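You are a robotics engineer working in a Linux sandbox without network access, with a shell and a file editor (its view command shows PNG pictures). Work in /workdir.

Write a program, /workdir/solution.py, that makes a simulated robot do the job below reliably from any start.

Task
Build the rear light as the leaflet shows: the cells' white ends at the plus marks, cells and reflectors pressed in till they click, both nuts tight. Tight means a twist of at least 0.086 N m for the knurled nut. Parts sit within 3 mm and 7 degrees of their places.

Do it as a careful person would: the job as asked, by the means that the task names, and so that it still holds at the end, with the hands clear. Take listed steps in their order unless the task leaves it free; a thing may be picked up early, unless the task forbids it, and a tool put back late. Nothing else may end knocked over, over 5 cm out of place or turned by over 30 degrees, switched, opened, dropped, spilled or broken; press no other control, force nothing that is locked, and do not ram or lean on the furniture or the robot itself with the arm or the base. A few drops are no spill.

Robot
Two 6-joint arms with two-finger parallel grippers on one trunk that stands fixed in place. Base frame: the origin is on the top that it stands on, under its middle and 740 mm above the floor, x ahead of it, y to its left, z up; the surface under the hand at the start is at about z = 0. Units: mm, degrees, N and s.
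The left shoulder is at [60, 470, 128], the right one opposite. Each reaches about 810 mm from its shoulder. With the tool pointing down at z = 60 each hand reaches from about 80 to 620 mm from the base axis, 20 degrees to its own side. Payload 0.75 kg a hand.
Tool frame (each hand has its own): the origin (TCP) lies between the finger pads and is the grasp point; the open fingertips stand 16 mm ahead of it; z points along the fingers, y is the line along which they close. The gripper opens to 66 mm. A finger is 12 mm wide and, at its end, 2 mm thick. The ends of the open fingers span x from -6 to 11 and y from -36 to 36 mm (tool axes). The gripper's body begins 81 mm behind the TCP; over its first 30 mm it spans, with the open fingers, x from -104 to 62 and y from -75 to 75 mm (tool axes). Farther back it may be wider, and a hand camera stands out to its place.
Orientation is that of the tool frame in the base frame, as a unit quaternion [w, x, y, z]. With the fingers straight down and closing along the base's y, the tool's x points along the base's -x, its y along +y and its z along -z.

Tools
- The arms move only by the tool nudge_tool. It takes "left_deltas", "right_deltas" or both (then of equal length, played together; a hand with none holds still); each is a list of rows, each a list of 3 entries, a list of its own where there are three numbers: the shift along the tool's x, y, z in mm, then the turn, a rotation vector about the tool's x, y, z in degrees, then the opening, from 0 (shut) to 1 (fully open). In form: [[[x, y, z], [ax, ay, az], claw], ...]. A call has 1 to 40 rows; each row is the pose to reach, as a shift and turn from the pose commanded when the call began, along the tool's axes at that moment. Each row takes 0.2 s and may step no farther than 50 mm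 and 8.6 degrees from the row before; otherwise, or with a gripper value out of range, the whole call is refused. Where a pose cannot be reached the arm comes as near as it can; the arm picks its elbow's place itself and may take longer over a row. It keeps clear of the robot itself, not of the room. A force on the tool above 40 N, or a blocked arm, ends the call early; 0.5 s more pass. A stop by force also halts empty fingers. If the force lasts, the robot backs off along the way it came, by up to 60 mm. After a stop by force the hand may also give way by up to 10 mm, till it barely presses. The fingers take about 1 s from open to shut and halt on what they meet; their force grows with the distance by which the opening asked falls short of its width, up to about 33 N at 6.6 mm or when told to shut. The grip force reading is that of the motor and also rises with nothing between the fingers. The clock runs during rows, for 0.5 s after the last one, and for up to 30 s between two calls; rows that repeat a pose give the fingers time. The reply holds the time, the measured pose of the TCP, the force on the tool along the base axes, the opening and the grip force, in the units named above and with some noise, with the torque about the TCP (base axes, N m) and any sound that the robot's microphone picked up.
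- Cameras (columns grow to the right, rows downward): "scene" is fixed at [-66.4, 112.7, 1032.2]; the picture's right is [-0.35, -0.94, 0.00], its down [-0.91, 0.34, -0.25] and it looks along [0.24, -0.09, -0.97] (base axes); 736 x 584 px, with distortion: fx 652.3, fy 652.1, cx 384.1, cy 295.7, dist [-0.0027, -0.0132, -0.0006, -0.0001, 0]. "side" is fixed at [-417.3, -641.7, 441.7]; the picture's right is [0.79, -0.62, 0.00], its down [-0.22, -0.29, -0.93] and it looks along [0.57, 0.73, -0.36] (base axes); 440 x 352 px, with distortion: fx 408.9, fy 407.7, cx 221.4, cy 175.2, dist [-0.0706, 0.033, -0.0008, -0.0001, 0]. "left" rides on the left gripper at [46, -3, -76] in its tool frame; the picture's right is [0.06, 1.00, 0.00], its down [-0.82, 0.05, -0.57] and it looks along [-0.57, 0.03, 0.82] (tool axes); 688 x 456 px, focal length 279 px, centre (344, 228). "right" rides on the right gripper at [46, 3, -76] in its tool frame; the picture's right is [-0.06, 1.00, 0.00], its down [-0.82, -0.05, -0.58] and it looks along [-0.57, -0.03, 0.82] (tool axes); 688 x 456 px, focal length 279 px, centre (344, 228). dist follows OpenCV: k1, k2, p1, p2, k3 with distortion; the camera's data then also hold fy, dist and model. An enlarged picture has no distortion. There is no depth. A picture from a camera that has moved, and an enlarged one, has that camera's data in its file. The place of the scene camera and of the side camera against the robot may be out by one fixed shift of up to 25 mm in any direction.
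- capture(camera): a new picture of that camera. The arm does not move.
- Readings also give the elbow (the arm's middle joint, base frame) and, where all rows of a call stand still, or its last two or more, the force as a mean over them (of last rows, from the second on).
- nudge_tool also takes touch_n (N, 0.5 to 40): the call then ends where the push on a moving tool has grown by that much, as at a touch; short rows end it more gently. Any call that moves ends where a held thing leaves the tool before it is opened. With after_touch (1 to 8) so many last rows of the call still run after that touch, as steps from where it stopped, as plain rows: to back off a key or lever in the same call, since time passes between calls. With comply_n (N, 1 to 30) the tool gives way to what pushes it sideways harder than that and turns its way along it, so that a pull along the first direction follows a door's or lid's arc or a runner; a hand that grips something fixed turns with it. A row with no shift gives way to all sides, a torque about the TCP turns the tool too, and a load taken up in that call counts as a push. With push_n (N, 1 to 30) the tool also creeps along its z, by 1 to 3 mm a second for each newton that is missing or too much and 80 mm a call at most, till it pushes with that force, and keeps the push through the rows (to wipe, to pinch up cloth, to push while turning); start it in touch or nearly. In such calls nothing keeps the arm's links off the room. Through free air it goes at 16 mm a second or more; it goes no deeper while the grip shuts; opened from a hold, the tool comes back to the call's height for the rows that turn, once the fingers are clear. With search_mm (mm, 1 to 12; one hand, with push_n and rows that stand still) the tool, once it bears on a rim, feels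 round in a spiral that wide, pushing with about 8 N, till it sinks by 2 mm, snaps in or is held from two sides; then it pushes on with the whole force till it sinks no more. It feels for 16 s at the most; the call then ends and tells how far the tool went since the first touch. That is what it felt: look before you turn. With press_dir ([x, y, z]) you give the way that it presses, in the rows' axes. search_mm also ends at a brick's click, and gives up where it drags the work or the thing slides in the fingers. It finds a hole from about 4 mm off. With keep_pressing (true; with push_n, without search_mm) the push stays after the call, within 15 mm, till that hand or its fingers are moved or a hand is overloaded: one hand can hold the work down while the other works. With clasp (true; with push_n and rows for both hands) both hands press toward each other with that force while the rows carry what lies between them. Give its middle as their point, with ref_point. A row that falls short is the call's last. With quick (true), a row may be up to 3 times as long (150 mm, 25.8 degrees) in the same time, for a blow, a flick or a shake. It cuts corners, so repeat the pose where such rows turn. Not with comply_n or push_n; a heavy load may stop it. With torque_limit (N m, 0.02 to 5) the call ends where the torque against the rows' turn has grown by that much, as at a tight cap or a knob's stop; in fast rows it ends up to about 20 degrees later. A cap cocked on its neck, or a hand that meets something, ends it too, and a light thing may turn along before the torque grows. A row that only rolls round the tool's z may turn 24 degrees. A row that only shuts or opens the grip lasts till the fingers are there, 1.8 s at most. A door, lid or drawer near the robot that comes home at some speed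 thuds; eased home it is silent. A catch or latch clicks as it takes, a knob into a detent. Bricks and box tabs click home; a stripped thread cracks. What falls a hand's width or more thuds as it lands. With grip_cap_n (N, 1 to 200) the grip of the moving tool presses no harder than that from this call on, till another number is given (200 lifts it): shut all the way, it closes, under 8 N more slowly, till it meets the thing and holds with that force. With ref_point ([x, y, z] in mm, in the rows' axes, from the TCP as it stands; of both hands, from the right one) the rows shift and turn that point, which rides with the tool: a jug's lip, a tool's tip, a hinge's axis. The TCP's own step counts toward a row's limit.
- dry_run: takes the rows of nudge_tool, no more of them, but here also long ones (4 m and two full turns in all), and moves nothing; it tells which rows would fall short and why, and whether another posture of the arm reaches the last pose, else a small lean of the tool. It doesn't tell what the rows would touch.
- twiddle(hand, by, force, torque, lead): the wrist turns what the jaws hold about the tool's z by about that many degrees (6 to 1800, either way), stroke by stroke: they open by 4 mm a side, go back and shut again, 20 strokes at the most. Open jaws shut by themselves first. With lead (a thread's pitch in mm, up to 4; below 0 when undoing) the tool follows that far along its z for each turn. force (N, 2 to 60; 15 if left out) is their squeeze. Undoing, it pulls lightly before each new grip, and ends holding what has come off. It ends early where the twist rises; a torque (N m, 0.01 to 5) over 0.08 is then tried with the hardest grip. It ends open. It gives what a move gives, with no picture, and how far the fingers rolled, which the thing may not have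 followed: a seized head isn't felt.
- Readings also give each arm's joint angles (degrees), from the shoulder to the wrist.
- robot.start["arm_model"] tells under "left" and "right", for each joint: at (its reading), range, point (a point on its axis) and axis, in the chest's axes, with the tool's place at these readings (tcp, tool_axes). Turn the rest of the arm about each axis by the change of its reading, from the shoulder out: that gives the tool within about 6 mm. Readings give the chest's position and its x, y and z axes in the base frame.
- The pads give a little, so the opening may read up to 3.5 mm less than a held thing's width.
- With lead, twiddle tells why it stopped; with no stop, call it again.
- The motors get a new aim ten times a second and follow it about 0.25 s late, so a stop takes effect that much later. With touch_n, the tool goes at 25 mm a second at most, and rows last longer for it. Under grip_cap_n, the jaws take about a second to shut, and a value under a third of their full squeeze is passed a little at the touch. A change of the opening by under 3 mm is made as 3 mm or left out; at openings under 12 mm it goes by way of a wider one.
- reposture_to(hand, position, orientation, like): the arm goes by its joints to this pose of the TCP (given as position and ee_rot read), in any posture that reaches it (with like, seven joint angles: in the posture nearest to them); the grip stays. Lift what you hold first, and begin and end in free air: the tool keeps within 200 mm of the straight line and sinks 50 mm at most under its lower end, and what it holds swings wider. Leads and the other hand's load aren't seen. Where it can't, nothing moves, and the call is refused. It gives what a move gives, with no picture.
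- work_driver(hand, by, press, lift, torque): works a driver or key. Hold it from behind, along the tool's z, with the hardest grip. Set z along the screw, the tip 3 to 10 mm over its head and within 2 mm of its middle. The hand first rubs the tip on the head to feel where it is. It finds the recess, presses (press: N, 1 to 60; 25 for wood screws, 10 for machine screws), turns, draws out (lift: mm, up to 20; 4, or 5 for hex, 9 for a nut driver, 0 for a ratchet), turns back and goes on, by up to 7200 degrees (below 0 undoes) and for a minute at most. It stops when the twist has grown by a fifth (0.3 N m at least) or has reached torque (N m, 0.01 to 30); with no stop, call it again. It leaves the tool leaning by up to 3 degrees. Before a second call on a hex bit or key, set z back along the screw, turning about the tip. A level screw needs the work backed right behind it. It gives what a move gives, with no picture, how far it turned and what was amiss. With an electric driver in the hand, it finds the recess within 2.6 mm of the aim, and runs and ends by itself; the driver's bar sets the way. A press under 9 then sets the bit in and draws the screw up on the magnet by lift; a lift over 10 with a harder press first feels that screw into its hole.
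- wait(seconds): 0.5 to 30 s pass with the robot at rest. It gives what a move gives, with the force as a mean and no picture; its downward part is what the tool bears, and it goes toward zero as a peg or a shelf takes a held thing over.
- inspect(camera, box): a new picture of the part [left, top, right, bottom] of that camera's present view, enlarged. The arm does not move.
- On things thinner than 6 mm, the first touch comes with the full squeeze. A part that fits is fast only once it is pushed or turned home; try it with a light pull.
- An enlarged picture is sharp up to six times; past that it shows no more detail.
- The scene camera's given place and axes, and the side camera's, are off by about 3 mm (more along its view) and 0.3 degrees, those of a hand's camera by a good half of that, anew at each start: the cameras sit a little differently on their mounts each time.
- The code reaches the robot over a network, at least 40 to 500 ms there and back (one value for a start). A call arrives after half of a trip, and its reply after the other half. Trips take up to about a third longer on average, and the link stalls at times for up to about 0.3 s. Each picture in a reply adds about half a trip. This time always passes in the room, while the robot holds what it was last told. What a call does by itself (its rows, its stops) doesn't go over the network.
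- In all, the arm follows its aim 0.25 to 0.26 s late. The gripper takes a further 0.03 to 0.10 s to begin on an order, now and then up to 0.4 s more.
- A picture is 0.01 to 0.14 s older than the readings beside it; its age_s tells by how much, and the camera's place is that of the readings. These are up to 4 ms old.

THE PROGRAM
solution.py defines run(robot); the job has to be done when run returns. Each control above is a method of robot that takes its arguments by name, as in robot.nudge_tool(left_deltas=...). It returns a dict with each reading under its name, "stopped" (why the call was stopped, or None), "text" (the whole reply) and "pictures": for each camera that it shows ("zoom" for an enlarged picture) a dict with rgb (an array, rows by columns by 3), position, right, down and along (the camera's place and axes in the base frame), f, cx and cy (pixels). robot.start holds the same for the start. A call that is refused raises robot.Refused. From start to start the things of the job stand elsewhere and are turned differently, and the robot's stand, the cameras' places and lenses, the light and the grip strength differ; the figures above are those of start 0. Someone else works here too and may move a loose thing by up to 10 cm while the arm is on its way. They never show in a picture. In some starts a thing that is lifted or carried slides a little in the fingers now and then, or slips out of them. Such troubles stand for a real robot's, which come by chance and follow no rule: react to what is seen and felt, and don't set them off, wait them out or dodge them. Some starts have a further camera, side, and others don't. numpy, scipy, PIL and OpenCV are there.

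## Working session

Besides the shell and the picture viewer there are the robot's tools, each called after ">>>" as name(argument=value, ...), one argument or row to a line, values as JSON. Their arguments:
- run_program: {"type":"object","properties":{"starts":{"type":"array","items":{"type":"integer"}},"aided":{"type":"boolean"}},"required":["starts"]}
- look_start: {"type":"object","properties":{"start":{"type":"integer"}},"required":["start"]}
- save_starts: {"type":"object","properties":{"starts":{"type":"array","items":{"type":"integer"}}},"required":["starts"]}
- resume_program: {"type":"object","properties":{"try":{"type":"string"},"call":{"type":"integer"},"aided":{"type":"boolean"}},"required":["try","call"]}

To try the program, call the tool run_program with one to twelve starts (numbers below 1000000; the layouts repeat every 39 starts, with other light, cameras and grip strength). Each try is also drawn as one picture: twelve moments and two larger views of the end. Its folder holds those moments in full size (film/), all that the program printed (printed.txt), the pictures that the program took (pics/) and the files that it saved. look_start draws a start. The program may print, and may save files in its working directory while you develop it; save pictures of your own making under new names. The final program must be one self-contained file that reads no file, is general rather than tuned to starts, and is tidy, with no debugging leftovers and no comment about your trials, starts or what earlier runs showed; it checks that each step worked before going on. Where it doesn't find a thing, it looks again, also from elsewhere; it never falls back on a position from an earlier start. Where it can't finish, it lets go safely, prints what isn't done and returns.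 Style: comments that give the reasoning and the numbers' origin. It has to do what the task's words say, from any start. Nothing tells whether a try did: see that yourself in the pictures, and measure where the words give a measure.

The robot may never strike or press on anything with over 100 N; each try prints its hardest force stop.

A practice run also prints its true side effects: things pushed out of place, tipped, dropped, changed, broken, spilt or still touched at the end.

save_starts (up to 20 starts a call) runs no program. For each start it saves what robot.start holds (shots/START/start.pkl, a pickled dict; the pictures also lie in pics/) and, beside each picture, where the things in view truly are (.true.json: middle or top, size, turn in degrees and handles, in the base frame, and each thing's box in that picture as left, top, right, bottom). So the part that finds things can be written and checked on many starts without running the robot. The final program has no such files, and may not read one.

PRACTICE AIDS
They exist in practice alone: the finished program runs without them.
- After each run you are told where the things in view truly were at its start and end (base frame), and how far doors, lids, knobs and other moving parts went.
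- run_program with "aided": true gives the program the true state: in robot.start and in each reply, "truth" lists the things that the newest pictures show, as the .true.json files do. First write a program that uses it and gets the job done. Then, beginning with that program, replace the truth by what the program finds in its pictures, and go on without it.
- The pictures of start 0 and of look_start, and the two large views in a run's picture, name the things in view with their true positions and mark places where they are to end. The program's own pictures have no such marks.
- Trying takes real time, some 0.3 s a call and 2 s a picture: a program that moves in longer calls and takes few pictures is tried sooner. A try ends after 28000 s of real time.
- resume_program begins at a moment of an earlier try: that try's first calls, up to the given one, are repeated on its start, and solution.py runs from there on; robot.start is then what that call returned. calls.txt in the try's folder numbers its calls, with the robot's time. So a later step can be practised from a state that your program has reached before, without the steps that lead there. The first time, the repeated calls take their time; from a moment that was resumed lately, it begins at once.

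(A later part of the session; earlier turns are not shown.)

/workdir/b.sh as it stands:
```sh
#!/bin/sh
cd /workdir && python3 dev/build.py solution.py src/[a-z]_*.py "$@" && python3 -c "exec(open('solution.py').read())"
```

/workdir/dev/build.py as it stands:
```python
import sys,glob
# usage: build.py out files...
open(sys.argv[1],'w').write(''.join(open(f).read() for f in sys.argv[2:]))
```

```bash
cd /workdir && cat src/h_job.py dev/dbg.py
```

```text
# ----------------------------------------------------------------------------------------
# The job, in the leaflet's order: each part, what carries it, and its places on that.
# ----------------------------------------------------------------------------------------
STEPS = (
    (BOARD, HOLDER, [(0, 0, FLOOR_Z)]),
    (CUP, BOARD, [(0, 0, BOARD_TOP)]),
    (CELL, HOLDER, [(0.2, CELL_Y, 39), (0.2, -CELL_Y, 39)]),
    (COVER, HOLDER, [(0, 0, WALL_Z)]),
    (NUT, HOLDER, [(0, STUD_Y, WALL_Z + COVER_TOP), (0, -STUD_Y, WALL_Z + COVER_TOP)]),
    (REFLECTOR, COVER, [(0, FRAME_Y, COVER_TOP), (0, -FRAME_Y, COVER_TOP)]),
)
TOUCH = 6          # N; more than the joints' friction takes up
FIRM = 36          # N; a push fit takes up to 25 N, and the joints' friction up to 8
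PITCH = 0.8        # mm; the studs are M5
PATIENCE = 10      # troubles with any one part
STROKE = 300       # degrees; most of the wrist's range
TWIST = 0.105      # N m; 0.086 is asked for, and the rest is for the errors of the reading


class Seat:
    def __init__(self, kind, base, place):
        self.kind, self.base, self.place = kind, base, pose(place)
        self.part, self.clicked, self.done = None, False, False

    @property
    def pose(self):
        return self.base.pose @ self.place

    def nearest(self):
        """Of the poses in which the part looks seated, the one most like its own."""
        twins = [self.pose @ twin for twin in alike(self.kind)]
        return min(twins, key=lambda T: norm(gap(self.part.pose, T)[3:]))

    def offset(self):
        """How far the part is from its place: sideways, upward and the angle."""
        off, axis = gap(self.part.pose, self.nearest()), 0 if self.kind is CELL else 2
        tilt = angle_between(self.part.pose[:3, axis], self.pose[:3, axis])
        return norm(off[:2]), off[2], tilt if self.kind in (CELL, CUP, NUT) else norm(off[3:])


class Job(Workplace):
    def __init__(self, robot):
        super().__init__(robot)
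        self.seats, self.patience = {}, PATIENCE

    # ---- Taking and putting -------------------------------------------------------------

    def take(self, part, seat):
        """Picks the part up, in a way that suits the seat's pose if one is given."""
        grip, others = GRIPS[part.kind], self.apart_from(part)
        plan = best_grasp(self.arms, part, others, seat, self.allowed)
        arm = plan.arm
        if arm:
            self.use(arm)
            self.travel(arm, arm.within_reach(plan.grasp @ pose(-60 * EZ)), FULL_OPENING)
            self.measure(arm, part)
            plan = best_grasp([arm], part, others, seat, self.allowed)
        if not plan.arm:
            raise Trouble(f"there is no way to take the {part.kind.name}")
        above = part.kind.top + part.pose[2, 3] + 4 - carry(plan.grasp, finger_points(plan.opening))[:, 2].min()
        self.travel(arm, raised(plan.grasp, above + 15), plan.opening)
        arm.come_down(raised(plan.grasp, above), PADS, 1.0)
        self.surveyed, surveyed = False, self.surveyed
        if arm.lower(plan.grasp, TOUCH) > 2.5:
            raise Trouble(f"the fingers met something beside the {part.kind.name}")
        arm.set_fingers(0, grip_cap_n=grip.squeeze)
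        if not self.fits_fingers(arm, part.kind):
            raise Trouble(f"the fingers did not shut on the {part.kind.name}")
        arm.load, arm.held = part, inverse(arm.tool) @ part.pose
        arm.held[1, 3] = 0                   # the fingers have brought it to their middle
        self.loose.remove(part)
        arm.lift(25)
        self.check_hand(arm)
        self.surveyed = surveyed
        return arm

    @staticmethod
    def fits_fingers(arm, kind):
        """The pads give by up to 3.5 mm."""
        return -4 < arm.opening - GRIPS[kind].width < 2

    def let_go(self, arm):
        part, arm.load = arm.load, None
        part.pose = arm.tool @ arm.held
        arm.relax()
        arm.set_fingers(GRIPS[part.kind].width + 5)
        arm.lift(25)
        return part

    def set_aside(self, arm, seat):
        """Puts the held part down on a free spot from where an arm can take it to the seat's pose."""
        kind, options = arm.load.kind, []
        spots = [np.array([x, y, kind.rest]) for x in range(170, 400, 30) for y in range(-270, 271, 30)]
        spots = [spot for spot in spots if min(thing.distance(spot[None])[0] for thing in self.things) > kind.size + 30]
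        spots.sort(key=lambda spot: max(norm(spot - shoulder(side)) for side in (1, -1)))
        for spot, yaw in itertools.product(spots[:24:3], (0, 90, 180, 270)[:max(1, kind.period // 90)]):
            there = Thing(kind, pose(spot, yaw=yaw))
            cost, T = best_placing(arm, kind, arm.held, there.pose, self.things)
            if cost < math.inf:
                options.append((cost + best_grasp(self.arms, there, self.things, seat).cost, T))
        if not options:
            raise Trouble(f"there is no room to put the {kind.name} down")
        T = min(options, key=lambda pair: pair[0])[1]
        self.travel(arm, raised(T, 25))
        arm.go(raised(T, 8), step=8)
        arm.lower(raised(T, -1.5), TOUCH)
        part = self.let_go(arm)
        part.pose = settled(kind, at_height(part.pose, kind.rest))
        self.loose.append(part)

    def fetch(self, seats):
        """Gets a part for one of these seats into a hand that reaches that seat. Gives the arm and the seat."""
        kind, arm = seats[0].kind, self.busy
        for _ in range(3):
            if arm and arm.load:
                seat = min(seats, key=lambda seat: best_placing(arm, kind, arm.held, seat.pose, self.things)[0])
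                if best_placing(arm, kind, arm.held, seat.pose, self.things)[1] is not None:
                    return arm, seat
                self.set_aside(arm, seat.pose)
            if not self.surveyed:
                self.survey()
            if not any(part.kind is kind for part in self.loose):
                self.sweep(kind)
            pairs = [(best_grasp(self.arms, part, self.apart_from(part), seat.pose, self.allowed).cost, part, seat)
                     for part in self.loose if part.kind is kind for seat in seats]
            cost, part, seat = min(pairs, key=lambda pair: pair[0])
            arm = self.take(part, seat.pose if cost < math.inf else None)
        raise Trouble(f"no arm brings the {kind.name} to its place")

    def aim(self, arm, seat):
        """The tool's pose that has the held part on its seat."""
        T = best_placing(arm, seat.kind, arm.held, seat.pose, self.things)[1]
        if T is None:
            raise Trouble(f"the {seat.kind.name} sits badly in the fingers")
        return T

    def hover(self, arm, seat):
        """Brings the held part to 2 mm over where it meets its seat, true to half a millimetre."""
        kind, height = seat.kind, GRIPS[seat.kind].entry + 2
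        self.travel(arm, raised(self.aim(arm, seat), height + 15))
        self.check_hand(arm)
        self.sight_holder(arm)
        ends = np.array([[0, 0, 0]] if kind.period == 0 else [[20, 0, 0], [-20, 0, 0]])
        ends = np.array([[0, STUD_Y, 0], [0, -STUD_Y, 0]]) if kind is COVER else ends
        for _ in range(3):
            arm.come_down(raised(self.aim(arm, seat), height), carry(arm.held, ends), 0.5)
            self.check_hand(arm)
            if kind is REFLECTOR:
                self.check_cover(arm, seat.base)
            T = self.aim(arm, seat)
            if arm.miss(T, carry(arm.held, ends))[0] < 0.9:
                break
        return T

    def check_cover(self, arm, cover):
        """The cover has play on the studs, and its frames leave the reflectors none."""
        seen = inverse(arm.camera) @ cover.pose
        play = freedom(seen, (0.5, 0.5, 0.1), (0.05, 0.05, 0.4), seen[:3, 3])
        fit = arm.sight(arm.look(carry(seen, COVER.shape.points[:, :3])), COVER.shape, cover.pose, play,
                        self.in_the_way(arm, cover))
        if fit.share > 0.5 and fit.count > 40:
            cover.pose = arm.camera @ fit.pose

    def put_in(self, arm, seat):
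        kind = seat.kind
        T = self.hover(arm, seat)
        if arm.lower(raised(T, -1.5), TOUCH) - 1.5 > GRIPS[kind].stop:
            raise Trouble(f"the {kind.name} does not go in")
        seat.part = arm.load
        self.fitted.append(seat.part)
        self.let_go(arm)
        seat.part.pose = raised(seat.nearest(), max(seat.offset()[1], 0))
        seat.clicked = arm.clicked

    # ---- Making it fast -----------------------------------------------------------------

    def inspect_seat(self, seat):
        """Looks at a part that has been put in, and gives its height over the seat.
        One that lies beside its place in two views counts as loose again."""
        part, arm, expected = seat.part, self.busy, seat.part.pose
        for again in (False, True):
            part.pose = expected
            if again or arm is None or norm(gap(arm.tool, part.pose)[:2]) > 45:
                arm, T = self.upright_over(np.r_[part.pose[:2, 3], STUD_Z + 40])
                T = T @ pose(yaw=-70 if arm.roll > 0 else 70)
            else:
                T = at_height(arm.tool, max(STUD_Z, part.pose[2, 3] + part.kind.top) + 30)
            self.travel(arm, arm.within_reach(T), FULL_OPENING)
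            self.sight_holder(arm)
            seen = self.check_place(arm, part)
            aside, above, angle = seat.offset()
            if seen and aside < 2.5 and above < GRIPS[seat.kind].stop and angle < 6:
                return above
        self.unseat(seat)
        raise Trouble(f"the {seat.kind.name} does not lie in its place")

    def unseat(self, seat):
        self.fitted.remove(seat.part)
        self.loose.append(seat.part)
        seat.part = None

    def press_home(self, seat):
        """Presses on the part's middle with the shut fingertips."""
        top = seat.part.pose[:3, 3] + seat.kind.top * EZ
        arm, T = self.upright_over(top + TIP_Z * EZ)
        T = T @ pose(-3.6 * EX)              # the middle of the tips
        self.travel(arm, raised(T, 25), 0)
        arm.come_down(raised(T, 4), TIP_Z * EZ, 1.0)
        arm.lower(raised(T, -8), FIRM)
        arm.relax()
        arm.lift(25)
        seat.clicked = arm.clicked

    def screw(self, seat, above, pace):
        """Up to four strokes on a nut that stands so far above the cover. Gives the angle after which it
        withstood TWIST, or infinity if it did not.

        Once the nut bears, its twist grows by 0.015 N m a degree, and fingers that slip on it walk off it.
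        As a stop comes 0.25 s late, the strokes that may end on the cover go at the slow pace.
        """
        # The tips stand 5 mm over the nut's foot, which keeps them over the frames as they go down with it.
        arm, T = self.upright_over(seat.pose[:3, 3] + (max(above, 0) + 5 + TIP_Z) * EZ)
        T = T @ pose(yaw=-STROKE / 2) @ pose(-1.5 * EX)       # the nut toward the middle of the pads
        self.travel(arm, raised(T, 25), 28)
        arm.come_down(raised(T, 9), TIP_Z * EZ, 0.9)
        if arm.lower(T, TOUCH) > 2.5:
            raise Trouble("the fingers met the nut")
        arm.relax(2.5)                       # as far as the nut goes down; the push also makes the thread catch
        turned = math.inf
        for stroke in range(4):
            if stroke:
                arm.roll_to(-STROKE / 2)
            arm.set_fingers(0, grip_cap_n=200)
            if not self.fits_fingers(arm, NUT):
                raise Trouble("the fingers did not shut on the nut")
            above -= PITCH * STROKE / 360
            try:
                arm.roll_to(STROKE / 2, 23 if above > 1.2 else pace, torque_limit=TWIST)
            except Trouble:
                if "torque grew" not in arm.reply["stopped"] or not self.fits_fingers(arm, NUT):
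                    raise
                turned = stroke * STROKE + arm.roll + STROKE / 2
            print(f"      stroke {stroke} roll {arm.roll:.1f} open {arm.opening}", rel(arm.tool @ pose(TIP_Z * EZ, DOWN))[:3], "Mz", arm.reply[arm.name + "_torque"][2], arm.force)
            arm.set_fingers(28)
            if turned < math.inf:
                break
        arm.lift(25)
        return turned

    def tighten(self, seat, above):
        """A nut is tight when it is seen to be down and withstands TWIST in a fresh grip."""
        pace = 4.0
        for _ in range(5):
            turned = self.screw(seat, above, pace)
            above = self.inspect_seat(seat)
            if turned < 30 and above < 1.5:
                return
            pace = 2.0 if turned < math.inf else 4.0
        raise Trouble("the nut does not come tight")

    def click_in(self, seat):
        """A part that two firm pushes do not click in has to be put in anew."""
        for again in (False, True):
            if not seat.clicked:
                if again:
                    self.inspect_seat(seat)
                self.press_home(seat)
        if not seat.clicked:
            self.unseat(seat)
            raise Trouble(f"the {seat.kind.name} does not click")
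        seat.part.pose = seat.nearest()

    def make_fast(self, seat):
        above = self.inspect_seat(seat)
        if seat.kind is NUT:
            self.tighten(seat, above)
        elif seat.kind in (CELL, REFLECTOR):
            self.click_in(seat)
        seat.done = True

    # ---- The whole ----------------------------------------------------------------------

    def recover(self):
        """After a trouble: the hand comes free, and keeps a part only if it truly has it."""
        arm = self.busy
        if arm is None:
            return
        arm.relax()
        if arm.load:
            arm.set_fingers(0, hold=3)
            if not self.fits_fingers(arm, arm.load.kind):
                arm.load, self.surveyed = None, False
        if not arm.load:
            arm.set_fingers(arm.opening + 8)
        arm.lift(30)

    def step(self, seats):
        """One go at the next thing to do for these seats."""
        seat = next((seat for seat in seats if seat.part and not seat.done), None)
        if seat is None:
            arm, seat = self.fetch([seat for seat in seats if not seat.part])
            self.put_in(arm, seat)
        self.make_fast(seat)

    def persist(self, action, *arguments):
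        """Does something, over again after each trouble, as long as there is patience left."""
        troubled = False
        while True:
            try:
                if troubled:
                    self.recover()
                return action(*arguments)
            except (Trouble, self.robot.Refused) as trouble:
                self.patience -= 1
                if self.patience < 0:
                    raise
                print(f"{trouble}; trying again")
                troubled = True

    def get_ready(self):
        for arm in self.arms:
            self.park(arm)
        self.survey()

    def build(self):
        if self.holder is None:
            self.persist(self.get_ready)
        for kind, carrier, places in STEPS:
            base = next(thing for thing in self.things if thing.kind is carrier)
            seats = self.seats.setdefault(kind, [Seat(kind, base, place) for place in places])
            while not all(seat.done for seat in seats):
                self.patience = PATIENCE
                self.persist(self.step, seats)

    def withdraw(self):
        """Puts down whatever is still held and takes the hand away."""
        if self.busy and self.busy.load:
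            self.set_aside(self.busy, None)
        self.use(None)

    def report(self):
        for kind, _, places in STEPS:
            done = sum(seat.done for seat in self.seats.get(kind, []))
            if done < len(places):
                print(f"not done: {kind.name} ({done} of {len(places)} fitted)")


def run(robot):
    job = Job(robot)
    for part in (job.build, lambda: job.persist(job.withdraw)):
        job.patience = PATIENCE
        try:
            part()
        except (Trouble, robot.Refused) as trouble:
            print(f"giving up: {trouble}")
    job.report()


# ---------------- development only ----------------
import pickle, time, builtins, traceback
np.set_printoptions(linewidth=200, suppress=True, precision=2)
DBG = dict(n=0, save=True, verbose=1, calls=0, keep=True, log=[], t0=time.time())
KINDS = {k.name: k for k in (HOLDER, TRAY, LEAFLET, ROBOT, *PARTS)}
class Proxy:
    def __init__(self, robot): self._r = robot; self.start = robot.start; self.Refused = robot.Refused
    def __getattr__(self, name):
        f = getattr(self._r, name)
        def call(**kw):
            r = f(**kw); DBG["calls"] += 1
            if "truth" in r: DBG["truth"] = r["truth"]
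            if name == "dry_run" and "every row" not in r["text"] and DBG["verbose"] > 1: print("   dry", r["text"][:200])
            return r
        return call
def overlay(shape, T, view, others=()):
    img = (255 * (view.rgb[:, :, ::-1] / 255.) ** .7).astype(np.uint8)
    img[view.clear == 0, 2] = np.maximum(img[view.clear == 0, 2], 60)
    places, pixels, normals, tones, _ = visible_edges(shape, T, view, others)
    if len(places):
        o, q = find_edges(view, pixels, normals, tones, 2)
        for p, a, b in zip(pixels, o, q):
            cv2.circle(img, tuple(np.round(p * 8).astype(int)), 8, (0, 255, 0) if abs(a) < 1.2 and b > .25 else (255, 0, 255), -1, cv2.LINE_AA, 3)
    return img
_search = search
def search(shape, T, views, free, others=(), keep=4):
    fit = _search(shape, T, views, free, others, keep)
    import sys
    who = sys._getframe(1).f_code.co_name
    if who == "sight": who = sys._getframe(2).f_code.co_name
    if who != "find":
        name = next((k.name.split()[-1] for k in (HOLDER, *PARTS) if k.shape is shape or k.near is shape), "other")
        DBG["n"] += 1
        if DBG["verbose"]: print(f"   [{DBG['n']}] {who} {name} share {fit.share:.2f} n {fit.count} strain {fit.strain:.1f} moved {gap(fit.pose, T)}")
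        if DBG["save"]:
            img = overlay(shape, fit.pose, views[0], others)
            cv2.putText(img, f"{DBG['n']} {who} {name} {fit.share:.2f}", (4, 30), 0, .6, (0, 255, 255), 1)
            cv2.imwrite(f"fit{DBG['n']:03d}.jpg", img)
            v = views[0]
            if DBG.get("keep"): pickle.dump(dict(n=DBG["n"], who=who, name=name, pose=fit.pose, prior=T, free=free, share=fit.share, f=v.f, centre=v.centre, cam=v.pose, png=cv2.imencode(".png", np.dstack([v.rgb, v.clear]))[1], others=[(o.boxes, w) for o, w in others], opening=DBG.get("opening"), boxes=list(shape.boxes)), open(f"fit{DBG['n']:03d}.pkl", "wb"))
    return fit
_read = Arm.read
def read(self, reply):
    _read(self, reply); DBG["opening"] = self.opening; DBG["t"] = reply.get("time")
    extra = [l for l in reply.get("text", "").split("\n") if l and not l.startswith(("left_", "right_", "time", "chest", "left joints allow", "right joints allow", "stops so far"))]
    if reply is not self.robot.start and (extra or reply.get("stopped")): print("   t", reply["time"], "call", DBG["calls"], "REPLY", " / ".join(extra)[:300] or reply.get("stopped"))
    if hasattr(self, "command"): DBG["log"].append((DBG["calls"], self.name, self.in_step, self.command.copy(), self.q.copy(), self.force.copy(), np.array(reply[self.name + "_torque"]), self.opening))
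Arm.read = read
_come = Arm.come_down
def come_down(self, T, point, tolerance, tries=6):
    n = DBG["calls"]; ok = _come(self, T, point, tolerance, tries)
    print(f"   come_down {ok} calls {DBG['calls'] - n} miss", np.array(self.miss(T, point)))
    return ok
Arm.come_down = come_down
def rel(T):
    g = inverse(DBG["job"].holder.pose) @ T
    return np.r_[g[:3, 3], g[:2, 2] / DEG, heading(g[:3, 0])]
_send = Arm.send
def send(self, *a, **kw):
    import sys
    f = sys._getframe(1)
    _send(self, *a, **kw)
    if f.f_code.co_name == "lower" and DBG["verbose"]:
        T = inverse(DBG["job"].holder.pose) @ self.tool @ (self.held if self.load else pose(TIP_Z * EZ, DOWN))
        print(f"      lower d {f.f_locals['depth']:.1f} push {f.f_locals['push']}:", "part" if self.load else "tips", T[:3, 3], "tilt", T[:2, 2] / DEG, "yaw %.1f" % heading(T[:3, 0]), "F", self.force, "open", self.opening)
Arm.send = send
def dump(job, tag):
    things = job.things + [a.load for a in job.arms if a.load and a.load not in job.things]
    ix = lambda t: None if t is None else next(i for i, x in enumerate(things) if x is t)
    st = dict(calls=DBG["calls"], n=DBG["n"], things=[(t.kind.name, t.pose, t.quality) for t in things], fixed=list(map(ix, job.fixed)), fitted=list(map(ix, job.fitted)), loose=list(map(ix, job.loose)),
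              holder=ix(job.holder), scene_camera=job.scene_camera, busy=job.busy and job.busy.name, surveyed=job.surveyed, missed=job.missed,
              seats={k.name: [(ix(s.base), s.place[:3, 3], ix(s.part), s.clicked, s.done) for s in v] for k, v in job.seats.items()},
              arms=[dict(cal=a.calibration.__dict__, load=ix(a.load), **{k: getattr(a, k) for k in ("mount", "held", "command", "in_step", "claw", "learnt_lag", "q", "opening", "force")}) for a in job.arms])
    pickle.dump(st, open(f"state{DBG['calls']:04d}.pkl", "wb"))
    pickle.dump(DBG["log"], open("log.pkl", "wb"))
def restore(job, path):
    st = pickle.load(open(path, "rb")); DBG["calls"] = st["calls"]; DBG["n"] = st["n"]
    things = [Thing(KINDS[k], T, q) for k, T, q in st["things"]]; get = lambda i: None if i is None else things[i]
    job.fixed, job.fitted, job.loose = ([things[i] for i in st[k]] for k in ("fixed", "fitted", "loose"))
    job.holder, job.scene_camera, job.surveyed, job.missed = get(st["holder"]), st["scene_camera"], st["surveyed"], st["missed"]
    for k, v in st["seats"].items():
        job.seats[KINDS[k]] = []
        for base, place, part, clicked, done in v:
            s = Seat(KINDS[k], things[base], place); s.part, s.clicked, s.done = get(part), clicked, done; job.seats[KINDS[k]].append(s)
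    for a, d in zip(job.arms, st["arms"]):
        a.calibration.__dict__.update(d.pop("cal")); a.load = get(d.pop("load")); a.__dict__.update(d)
        a.lens = View(job.robot.capture(camera=a.name)["pictures"][a.name])
        if a.name == st["busy"]: job.busy = a
def traced(cls, name, save=False, after=None):
    f = getattr(cls, name)
    def g(self, *a, **kw):
        what = " ".join(x.kind.name + (str(x.pose[:2, 3].round()) if hasattr(x, "pose") else "") if hasattr(x, "kind") else x.name for x in a if hasattr(x, "kind") or hasattr(x, "name"))
        print(f"== {name} {what} | call {DBG['calls']} t {DBG.get('t')} real {time.time() - DBG['t0']:.0f}")
        if save and self.holder: dump(self, name)
        r = f(self, *a, **kw)
        if after: after(self, r, *a)
        return r
    setattr(cls, name, g)
traced(Job, "step", True); traced(Job, "put_in", True); traced(Job, "make_fast", True); traced(Job, "set_aside"); traced(Job, "press_home"); traced(Job, "tighten"); traced(Job, "screw", after=lambda job, r, *a: print("   turned", r)); traced(Job, "recover"); traced(Workplace, "sweep"); traced(Workplace, "calibrate")
traced(Job, "take", after=lambda job, arm, *a: print("   held", arm.name, arm.held[:3, 3], "lean", round(angle_between(arm.tool[:3, 2], -EZ)), "open", arm.opening))
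traced(Job, "inspect_seat", after=lambda job, r, seat: print("   seat", rel(seat.part.pose), "offset", np.array(seat.offset()), *[(t["centre"], t["yaw"], t["tilt"]) for t in DBG.get("truth", []) if seat.kind.name in t["name"] and norm(np.array(t["centre"][:2]) - seat.pose[:2, 3]) < 25]))
traced(Workplace, "survey", after=lambda job, r: print("   ", [(t.kind.name[:8], t.pose[:3, 3].round().tolist(), round(float(t.quality), 2)) for t in job.things[1:]]))
_init = Job.__init__
def init(self, robot):
    _init(self, robot); DBG["job"] = self
    if DBG.get("resume"): restore(self, DBG["resume"])
Job.__init__ = init
_run = run
def run(robot):
    try: _run(Proxy(robot))
    finally:
        pickle.dump(DBG["log"], open("log.pkl", "wb")); print("END calls", DBG["calls"], "real", round(time.time() - DBG["t0"]))
```

```bash
cd /workdir && cat src/e_scene.py src/f_plan.py src/c_shapes.py
```

```text
# ----------------------------------------------------------------------------------------
# Finding the things on the table.
# ----------------------------------------------------------------------------------------
class Kind:
    """A sort of thing. It looks the same after a turn by period (0: after any turn)."""

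    def __init__(self, name, shape, period, count=1, rest=0.0, near=None):
        self.name, self.shape, self.period, self.count, self.rest = name, shape, period, count, rest
        self.near = near or shape                                # its shape in enlarged pictures from a hand
        self.size = np.linalg.norm(shape.points[:, :2], axis=1).max()
        self.top = max(centre[2] + half[2] for centre, half in shape.boxes)
        self.pitch = float(np.clip(self.size / 16, 1, 4))        # mm a pixel, for sliding it over the table
        steps = max(1, round(period * DEG * self.size / (2.5 * self.pitch)))
        self.yaws = np.arange(steps) * period / steps


HOLDER = Kind("holder", holder_shape(), 360)
TRAY = Kind("tray", tray_shape(), 180)
LEAFLET = Kind("leaflet", leaflet_shape(), 360)
BOARD = Kind("diode board", board_shape(), 360)
CUP = Kind("mirror cup", cup_shape(), 0, near=cup_shape(True))
CELL = Kind("cell", cell_shape(), 360, 2, rest=7.0)
COVER = Kind("cover", cover_shape(), 180)
NUT = Kind("knurled nut", nut_shape(), 0, 2, near=nut_shape(True))
REFLECTOR = Kind("reflector", reflector_shape(), 180, 2, near=reflector_shape(True))
ROBOT = Kind("robot", robot_shape(), 0)
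LEAFLET.yaws = np.arange(-40, 41, 2)                             # it faces the robot
TABLE = np.array([[-70, -550], [630, 490]])                      # what the hands reach of the top


def stitched(whole, tiles):
    """One sharp view out of enlarged parts of a picture, each brought to the whole's brightness."""
    f = float(np.median([tile.f for tile in tiles]))
    corners = np.array([(np.array([[0, 0], tile.size]) - tile.centre) * f / tile.f for tile in tiles])
    centre = -corners[:, 0].min(0)
    size = tuple(np.ceil(corners[:, 1].max(0) + centre).astype(int))
    rgb, clear = np.zeros((*size[::-1], 3), np.uint8), np.zeros(size[::-1], np.uint8)
    for tile in tiles:
        grid = np.stack(np.meshgrid(*(np.arange(4, n, 8.0) for n in tile.size)), -1)
        rays = np.dstack([(grid - tile.centre) / tile.f, np.ones(grid.shape[:2])]) * 100
        gain = whole.colours(whole.project(rays)).mean((0, 1)) / tile.colours(grid).mean((0, 1))
        warp = np.c_[np.eye(2) * f / tile.f, centre - tile.centre * f / tile.f]
        inside = cv2.warpAffine(np.pad(tile.clear[2:-2, 2:-2], 2), warp, size) > 0
        rgb[inside] = np.clip(cv2.warpAffine(tile.rgb, warp, size, flags=cv2.INTER_CUBIC)[inside] * gain, 0, 255)
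        clear[inside] = 1
    right, down, along, position = whole.pose[:3].T
    view = View(dict(rgb=rgb, f=f, cx=centre[0], cy=centre[1], right=right, down=down, along=along, position=position))
    view.clear = clear
    return view


def scene_view(robot):
    """The table in the scene camera, enlarged piece by piece to about 0.6 mm a pixel."""
    whole = View(robot.capture(camera="scene")["pictures"]["scene"])
    x, y = np.meshgrid(*(np.arange(low, high + 1, 20) for low, high in TABLE.T))
    points = carry(inverse(whole.pose), np.c_[x.ravel(), y.ravel(), np.zeros(x.size)])
    pixels = whole.project(points)
    pixels = pixels[whole.shows(pixels, 0)]
    size = np.round(whole.size / np.clip(np.median(points[:, 2]) / whole.f / 0.6, 2, 5))
    low, high = pixels.min(0), pixels.max(0)
    count = np.ceil((high - low - 8) / (size - 8)).astype(int)
    tiles = []
    for left in np.linspace(low[0], high[0] - size[0], count[0]):
        for top in np.linspace(low[1], high[1] - size[1], count[1]):
            corner = np.floor([left, top])
            if ((pixels > corner + 4) & (pixels < corner + size - 4)).all(1).sum() > 8:
                box = [int(v) for v in (*corner, *(corner + size))]
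                tiles.append(View(robot.inspect(camera="scene", box=box)["pictures"]["zoom"]))
    return stitched(whole, tiles)


def resting_freedom(kind, T, shift, yaw, height, tilt):
    """The twists of a thing that lies at T (camera's frame). A cell may lean on the tray."""
    if kind is CELL:
        return freedom(T, (shift, shift, height + 2), (0, tilt + 6, yaw), T[:3, 3])
    return freedom(T, (shift, shift, height), (tilt, tilt, yaw if kind.period else 0), T[:3, 3])


class Thing:
    def __init__(self, kind, T, quality=1.0):
        self.kind, self.pose, self.quality = kind, T, quality

    def distance(self, points):
        return self.kind.shape.distance(carry(inverse(self.pose), points))

    def covers(self, point, eye):
        """Whether the point lies in this thing, or behind it as seen from eye."""
        point, eye = carry(inverse(self.pose), [point, eye])
        shape = self.kind.shape
        return shape.distance(point[None])[0] < 1 or shape.hides(point[None], eye, 0)[0]


def occluders(things, camera):
    return [(thing.kind.shape, inverse(camera) @ thing.pose) for thing in things]


def find(kind, view, camera, known=(), area=TABLE, height=1.0, tries=5):
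    """Things of this kind in an area of the table and apart from the known ones, the best first."""
    half = max(0.09 * camera[2, 3], 40)      # the slant of the view changes little over such a square
    counts = np.ceil((area[1] - area[0]) / (2 * half)).astype(int)
    likely = []
    for cell in np.ndindex(*counts):
        middle = area[0] + (np.array(cell) + 0.5) * (area[1] - area[0]) / counts
        likely += likely_poses(kind.shape, kind.rest, kind.yaws, kind.pitch, view, camera, middle, half)
    found = []
    for score, T in sorted(likely, key=lambda pair: -pair[0]):
        middle = np.r_[T[:2, 3], 10]
        if any(norm(T[:2, 3] - other.pose[:2, 3]) < 0.5 * kind.size for other in found) or any(
                thing.covers(middle, camera[:3, 3]) for thing in known if thing.kind is not TRAY):
            continue
        fits = []
        for yaw in (0, 180) if kind in (HOLDER, BOARD) else (0,):        # these two look much alike both ways
            seen = inverse(camera) @ T @ pose(yaw=yaw)
            fits.append(search(kind.shape, seen, [view], resting_freedom(kind, seen, 1.5 * kind.pitch, 4, height, 0.4)))
        fit = max(fits, key=lambda fit: fit.count)
        shown = kind.shape.seen_from(inverse(fit.pose)[:3, 3])[4]
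        share = min(fit.share, 1.3 * fit.count / max(shown.sum(), len(shown) / 3))
        found.append(Thing(kind, camera @ fit.pose, (share + score) / 2 * (fit.strain < 7)))
        if len(found) == tries:
            break
    apart = []
    for thing in sorted(found, key=lambda thing: -thing.quality):
        if all(other.distance(thing.pose[None, :3, 3])[0] > 4 for other in apart):
            apart.append(thing)
    return apart


# ----------------------------------------------------------------------------------------
# Planning: how to take a part so that it can be put in, clear of everything else.
# ----------------------------------------------------------------------------------------
class Grip:
    """How a sort of part is handled.

    across, width: the axis that the fingers close along (None: any) and the part's width there.
    tips, squeeze: the fingertips' height in the part's frame, and their force.
    slides, lifts: other places for the fingers, to the side and upward.
    entry: the height over its seat at which the part meets pegs, studs or rims.
    stop: the most that it stays over its seat once it has passed them and is set down lightly.
    """

    def __init__(self, across, width, tips, squeeze, slides, lifts, entry, stop):
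        self.across, self.width, self.tips, self.squeeze = across, width, tips, squeeze
        self.slides, self.lifts, self.entry, self.stop = slides, lifts, entry, stop


# The tips stay 1.5 mm off the table and 2 mm over the frames on the cover.
GRIPS = {
    BOARD: Grip(EY, 34, 1.5, 20, (0, 6, -6, 12, -12), (0, 2.5), PEG_Z - FLOOR_Z, 3),
    CUP: Grip(None, 24, 1.8, 12, (0,), (0, 3, 5.5), 5.5, 2.5),
    CELL: Grip(EY, 14, -4, 33, (0, 4, -4, 8, -8), (0, 2), 10.5, 6.5),
    COVER: Grip(EX, 58, 3, 33, (0, 8, -8, 16, -16), (0, 5, 10.5), STUD_Z - WALL_Z, 3),
    NUT: Grip(None, 18, 3, 15, (0,), (0, 3), STUD_Z - WALL_Z - COVER_TOP, 7),
    REFLECTOR: Grip(EX, 44, 4.2, 33, (0, 4, -4), (0, 1.5), FRAME_TOP - COVER_TOP, 3.5),
}
BODY = body_points()
PADS = np.array([2, 0, TIP_Z - 4])           # where the fingers bear on a part


def clearance(T, openings, things):
    """The least room round the fingers at these openings; the gripper's body needs 8 mm more."""
    fingers, body = carry(T, np.vstack([finger_points(o) for o in openings])), carry(T, BODY)
    room = 10.0
    for thing in things:
        away = thing.distance(T[None, :3, 3])[0]
        if away < 130:
            room = min(room, thing.distance(fingers).min())
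        if away < 200:
            room = min(room, thing.distance(body).min() - 8)
    return room


def tightness(room):
    return math.inf if room < 0.4 else 3.0 * max(0, 3 - room) ** 2


def grasps(part):
    """(cost, tool pose) for the ways to close the fingers on the part, the plainest first."""
    grip, found = GRIPS[part.kind], []
    turns = np.arange(0, 360, 15) if grip.across is None else heading(grip.across) + np.array([-90, 90])
    for yaw, lean, slide, lift in itertools.product(turns, (0, 8, -8, 16, -16, 24, -24, 32, -32), grip.slides, grip.lifts):
        R = turn(EZ * yaw) @ DOWN @ turn(EY * lean)
        corners = np.array([[-1.2, 0, TIP_Z], [8.5, 0, TIP_Z]]) @ R.T
        place = np.r_[(turn(EZ * yaw) @ EX * slide - R @ PADS)[:2], grip.tips + lift - corners[:, 2].min()]
        T = part.pose @ pose(place, R)
        cost = 0.15 * abs(lean) + 0.1 * angle_between(T[:3, 2], -EZ) + 0.3 * abs(slide) + 0.6 * lift
        found.append((cost, T))
    return sorted(found, key=lambda pair: pair[0])


def alike(kind):
    """Turns that leave the part looking the same."""
    if kind is CELL:
        return [pose(R=turn(EX * roll)) for roll in range(-20, 21, 4)]
    return [pose(yaw=yaw) for yaw in np.arange(0, 360, kind.period or 15)]


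def best_placing(arm, kind, held, seat, things):
    """(cost, tool pose) to bring a part, at held in the tool's frame, to its seat."""
    best, width = (math.inf, None), GRIPS[kind].width
    options = []
    for twin in alike(kind):
        T = seat @ twin @ inverse(held)
        turning = abs(wrap(heading(T[:3, 1]) - heading(arm.tool[:3, 1])))
        options.append((arm.effort(T) + 0.15 * angle_between(T[:3, 2], -EZ) + 0.002 * turning, T))
    for cost, T in sorted(options, key=lambda pair: pair[0]):
        if cost < best[0] and arm.effort(raised(T, max(25, STUD_Z + 12 - seat[2, 3]))) < math.inf:
            cost += tightness(clearance(T, [width + 4], things))
            best = min(best, (cost, T), key=lambda pair: pair[0])
    return best


class Plan:
    def __init__(self, cost=math.inf, arm=None, grasp=None, opening=None):
        self.cost, self.arm, self.grasp, self.opening = cost, arm, grasp, opening


def best_grasp(arms, part, things, seat=None, allowed=lambda arm, T: True):
    """The cheapest way to take the part, and to put it on its seat too if one is given."""
    best, width, placings = Plan(), GRIPS[part.kind].width, {}
    for base, T in grasps(part):
        if base >= best.cost:
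            break
        for arm in arms:
            cost = base + arm.effort(T)
            if cost >= best.cost or arm.effort(raised(T, 35)) == math.inf:
                continue
            if carry(T, finger_points(width))[:, 2].min() < 0.8:
                continue
            # 5 mm of air on each side of the part where there is room for it, else 2.5.
            extra, opening = min((tightness(clearance(T, [width, o], things)) + 0.4 * (width + 10 - o), o)
                                 for o in (min(width + 10, FULL_OPENING), width + 5))
            cost += extra
            if seat is not None and cost < best.cost:
                held = inverse(T) @ part.pose
                key = arm.name, tuple(np.round(held[:3, 2:] if part.kind.period == 0 else held[:3], 2).ravel())
                if key not in placings:
                    placings[key] = best_placing(arm, part.kind, held, seat, things)[0]
                cost += placings[key]
            if cost < best.cost and allowed(arm, T):
                best = Plan(cost, arm, T, opening)
    return best

# ----------------------------------------------------------------------------------------
# The things. All sizes were measured in enlarged camera pictures. The holder's frame stands on
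# the table under the middle of the housing, x toward the plus marks and y along its length.
# A part's frame lies in the middle of its underside, a cell's in the middle of its axis.
# ----------------------------------------------------------------------------------------
PLATE_Z, FLOOR_Z, WALL_Z, PEG_Z, STUD_Z = 13.8, 30.0, 37.9, 41.8, 66.5
BOARD_TOP, COVER_TOP, FRAME_TOP = 8.6, 19.1, 21.1
CELL_Y, STUD_Y, FRAME_Y = 38.0, 61.0, 33.0
TIP_Z = 16.2                                 # the fingertips, ahead of the TCP


def hexagon(x, y, size):
    t = np.arange(6) * 60 * DEG
    return np.c_[x + size * np.cos(t), y + size * np.sin(t)]


def holder_shape():
    shape = Shape()
    shape.border(rectangle(0, 0, 55, 105), PLATE_Z, OUTLINE, BLUE, 1.2, count=30)
    shape.border(rectangle(0, 0, 29, 72), WALL_Z, OUTLINE, DARK, 0.5, count=24)
    shape.solid((0, 0), 55, 105, 0, 12.5)
    shape.solid((0, 0), 29, 72, PLATE_Z, 28)
    a, w = 3.3, 1.14
    plus = np.array([(a, -w), (a, w), (w, w), (w, a), (-w, a), (-w, w), (-a, w), (-a, -w), (-w, -w),
                     (-w, -a), (w, -a), (w, -w)])
    for s in (1, -1):
        for t in (1, -1):                    # bolts, cell clips and contact tabs
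            shape.border(hexagon(44 * t, 94 * s, 5.75), 18, OUTLINE, LIGHT, 0.3, count=3)
            shape.solid((44 * t, 94 * s), 4.5, 4.5, PLATE_Z, 17.3)
            for u in (9.1, -9.1):
                shape.solid((19.5 * t, CELL_Y * s + u), 3, 1.5, 28, 39.3)
            shape.solid((26 * t, CELL_Y * s), 0.5, 5, 28, 42.3)
        shape.solid((28 * s, 0), 1, 72, 28, WALL_Z)
        shape.solid((0, 71 * s), 29, 1, 28, WALL_Z)
        # The label under each cell, with its minus and plus marks.
        shape.border(rectangle(0, CELL_Y * s, 17.08, 4.65), 32.5, MARK, LIGHT, count=12)
        shape.border(rectangle(-13.1, CELL_Y * s, 0.85, 2.73), 32.5, MARK, DARK, count=2)
        shape.border(plus + [13.3, CELL_Y * s], 32.5, MARK, RED, count=1)
        # The clamp at each end, the stud with its boss, and the peg for the board.
        shape.border(rectangle(0, 80.15 * s, 11.6, 7.55), 33, OUTLINE, LIGHT, 0.4, count=8)
        shape.solid((0, 80.15 * s), 11.3, 7.2, PLATE_Z, 32.3)
        shape.solid((0, 80.15 * s), 4.5, 4.5, 33, 36)
        shape.flanks((0, STUD_Y * s, 44), (0, STUD_Y * s, 65), 2.5, ANY, count=12)
        shape.ring((0, STUD_Y * s, STUD_Z), 1.5, EZ, OUTLINE, ANY, count=10)
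        shape.solid((0, STUD_Y * s), 2.5, 2.5, 28, STUD_Z)
        shape.solid((0, STUD_Y * s), 5, 5, 28, 36.8)
        shape.flanks((16, 11 * s, 32), (16, 11 * s, 39), 2, DARK, count=5)
        shape.solid((16, 11 * s), 2, 2, 28, PEG_Z)
    return shape


def tray_shape():
    shape = Shape()
    shape.border(rectangle(0, 0, 34, 50), 6, OUTLINE, RED, count=20)
    shape.band(rectangle(0, 0, 34, 50), 0, RED, 20)
    shape.solid((0, 0), 34, 50, 0, 6)
    for x in (20, -20):                      # the nubs that keep a cell from rolling
        for y in (-31.7, -16.3, 16.3, 31.7):
            shape.solid((x, y), 3, 1.5, 6, 9.5)
    return shape


def leaflet_shape():
    """The lower part of the leaflet's card. Its frame lies in the middle of the foot, x away from the robot."""
    shape = Shape()
    slope = np.array([math.sin(35 * DEG), 0, math.cos(35 * DEG)])
    face = np.cross(slope, EY)
    shape.line((0, -210, 2), (0, 210, 2), face, -slope, MARK, PALE, count=36)
    for s in (1, -1):
        shape.line((0, 210 * s, 2), slope * 90 + (0, 210 * s, 2), face, s * EY, MARK, PALE, count=12)
    for z in range(0, 270, 15):
        shape.solid((0.35 * z + 105, 0), 95 - 0.35 * z, 209, z, z + 15)
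    return shape


def robot_shape():
    """The mast, which leans backward, and the arms' feet, about the base frame's origin."""
    shape = Shape()
    for size, top in ((52, 42), (44, 62), (34, 95)):
        shape.round_solid((0, 0), size, 0, top)
    for z in range(95, 400, 30):
        shape.solid((-0.35 * (z - 80), 0), 25, 20, z, z + 30)
    for s in (1, -1):
        shape.round_solid((60, 470 * s), 108, 0, 22)
        shape.round_solid((60, 470 * s), 66, 0, 160)
    shape.points = np.zeros((1, 15))
    return shape


def board_shape():
    shape = Shape()
    outline = rectangle(0, 0, 23, 17)
    shape.border(outline, BOARD_TOP, OUTLINE, GREEN, 0.35, count=20)
    shape.band(outline, 7.6, GREEN, 20)
    shape.border(outline, 0, OUTLINE, ANY, 0.4, -EZ, count=8)
    for s in (1, -1):
        shape.ring((16, 11 * s, BOARD_TOP), 2.9, EZ, OUTLINE, ANY, count=16, hole=True)
        shape.ring((16, 11 * s, 7.6), 2.6, EZ, MARK, GREEN, count=12, hole=True)
    shape.ring((0, 0, BOARD_TOP), 4.45, -EZ, OUTLINE, PALE, count=20)
    shape.ring((0, 0, 12.6), 4.45, EZ, OUTLINE, PALE, count=20)
    shape.border(rectangle(-18.3, 9.2, 2.5, 4), 9.9, OUTLINE, DARK, count=4)
    shape.border(rectangle(-18.3, -10, 2.5, 3), 9.9, OUTLINE, DARK, count=4)
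    shape.solid((0, 0), 23, 17, 0, 7.5)
    shape.solid((0, 0), 3.2, 3.2, 7.5, 14)
    return shape


def cup_shape(near=False):
    """The cup is a mirror: its sides look like the table, and its rim is pale but for a gripper near it."""
    shape = Shape()
    shape.ring((0, 0, 10.5), 12, EZ, MARK, ANY if near else PALE, count=64)
    if near:
        shape.ring((0, 0, 10.5), 10.9, EZ, MARK, ANY, count=56)
    shape.ring((0, 0, 0), 12, -EZ, OUTLINE, ANY, count=16)
    shape.round_solid((0, 0), 11.6, 0, 10.2)
    return shape


def cell_shape():
    """The white end lies toward x; its nub stands out to x = 25."""
    shape = Shape()
    shape.flanks(-23.5 * EX, 11 * EX, 7, TEAL, 24)
    shape.flanks(12.5 * EX, 22.5 * EX, 7.06, PALE, 8)
    shape.ring(-25 * EX, 7, -EX, OUTLINE, TEAL, 0.8, 30)
    shape.ring(23.25 * EX, 7.06, EX, OUTLINE, PALE, 0.85, 30)
    t = (np.arange(30)[:, None] + 0.5) * 12 * DEG
    out = np.cos(t) * EY + np.sin(t) * EZ
    shape.add(11.6 * EX + 7.06 * out, np.cross(EX, out), out, EX, 0, MARK, TEAL)
    for a in (20, 45, 70):
        shape.solid((-0.9, 0), 23.7, 6.6 * math.cos(a * DEG), -6.6 * math.sin(a * DEG), 6.6 * math.sin(a * DEG))
    return shape


def cover_shape():
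    shape = Shape()
    outline = rectangle(0, 0, 29.05, 72)
    shape.border(outline, 19.3, OUTLINE, RED, 0.4, count=30)
    shape.border(outline, 0, OUTLINE, RED, 0.3, -EZ, count=30)
    shape.uprights(29.05, 72, 1, 19, RED, 0.4, 8)
    shape.ring((0, 0, 19.3), 12.5, EZ, MARK, ANY, count=24)
    for s in (1, -1):
        shape.ring((0, STUD_Y * s, 19.3), 3.1, EZ, OUTLINE, ANY, count=20, hole=True)
        shape.border(rectangle(0, FRAME_Y * s, 24.4, 17.2), FRAME_TOP, OUTLINE, ANY, count=8)
        shape.border(rectangle(0, FRAME_Y * s, 22.8, 15.3)[::-1], FRAME_TOP, OUTLINE, ANY, count=8)
    shape.solid((0, 0), 29, 72, 0, COVER_TOP)
    return shape


def nut_shape(near=False):
    """On the table it is yellow with a dark hole; on the cover it mirrors the red, and the stud shines."""
    shape, tone = Shape(rough=0.45), ANY if near else YELLOW      # rough with its knurling
    shape.ring((0, 0, 11), 8.8, EZ, OUTLINE, tone, count=48)
    shape.ring((0, 0, 0), 8.8, -EZ, OUTLINE, tone, count=40)
    shape.flanks(0.5 * EZ, 10.5 * EZ, 9.0, tone, 10)
    shape.ring((0, 0, 11), 2.85, EZ, MARK, ANY if near else LIGHT, count=30, hole=True)
    shape.round_solid((0, 0), 8.5, 0, 10.7)
    return shape


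def reflector_shape(near=False):
    """Over the red cover its outline has no colour of its own, and the frame hides its foot."""
    shape, tone = Shape(), ANY if near else RED
    outline = rectangle(0, 0, 22, 14.4)
    shape.border(outline, 10, OUTLINE, tone, 0.8, count=20)
    shape.band(outline, 4, RED, 20)
    shape.uprights(22, 14.4, 4.5, 9.3, tone, 0.6, 4)
    if not near:
        shape.border(rectangle(0, 0, 22.3, 14.8), 0, OUTLINE, DARK, 0.5, -EZ, count=12)
    shape.solid((0, 0), 22, 14.4, 0, 10)
    return shape


def fingers_shape(opening):
    """The edges of both fingers that face the hand camera, in the tool's frame."""
    shape = Shape()
    for s in (1, -1):
        def at(x, y, z):
            return x, s * (opening / 2 + y), z
        shape.line(at(8.5, 0.05, TIP_Z), at(-1.2, 0.05, TIP_Z), -EZ, -s * EY, MARK, DARK, count=10)
        shape.line(at(-1.2, 0.05, TIP_Z), at(-15.7, 3.9, -25), -EZ, -EX, MARK, DARK, count=24)
        shape.line(at(8.5, 1.65, TIP_Z), at(15.3, 18.4, -20), -EZ, EZ, MARK, DARK, count=24)
    return shape


def finger_outlines(opening):
    """What the fingers hide from the hand camera, with a margin of about 1 mm."""
    outline = np.array([(10, -0.8, 17.5), (10, 2.8, 17.5), (17, 19.5, -20), (24, 30, -42), (24, 90, -42),
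                        (-60, 90, -42), (-75, 4, -45), (-17, 2.6, -25), (-2.2, -0.8, TIP_Z)])
    return [(outline + [0, opening / 2, 0]) * [1, s, 1] for s in (1, -1)]


@functools.cache
def finger_points(opening):
    """Points all over the outside of both fingers, up to 60 mm behind their tips."""
    points = []
    for up in (0, 3, 6, 10, 14, 19, 24, 30, 36, 44, 52, 60):
        thick = 1.8 + 0.463 * min(up, 45)
        for x in np.linspace(-1.2 - 0.35 * up, 8.5 + 0.19 * up, 4 + up // 8):
            points += [(x, s * (opening / 2 + y), TIP_Z - up) for s in (1, -1) for y in (0.3, thick)]
    return np.array(points)


def body_points():
    """The gripper's body and its camera, by the figures in the robot's description."""
    x, y = np.meshgrid(np.linspace(-104, 62, 8), np.linspace(-75, 75, 7))
    box = [np.c_[x.ravel(), y.ravel(), np.full(x.size, z)] for z in (-81, -115)]
    camera = [(x, y, z) for x, z in ((30, -78), (66, -58), (82, -80)) for y in (-22, 0, 22)]
    return np.vstack(box + [camera])
```

```bash
cd /workdir && cat dev/res.py; ./b.sh dev/dbg.py && grep -c resume solution.py; tail -3 solution.py
```

```text
DBG["resume"] = "/workdir/runs/023_start1/state0440.pkl"
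1
    try: _run(Proxy(robot))
    finally:
        pickle.dump(DBG["log"], open("log.pkl", "wb")); print("END calls", DBG["calls"], "real", round(time.time() - DBG["t0"]))
```

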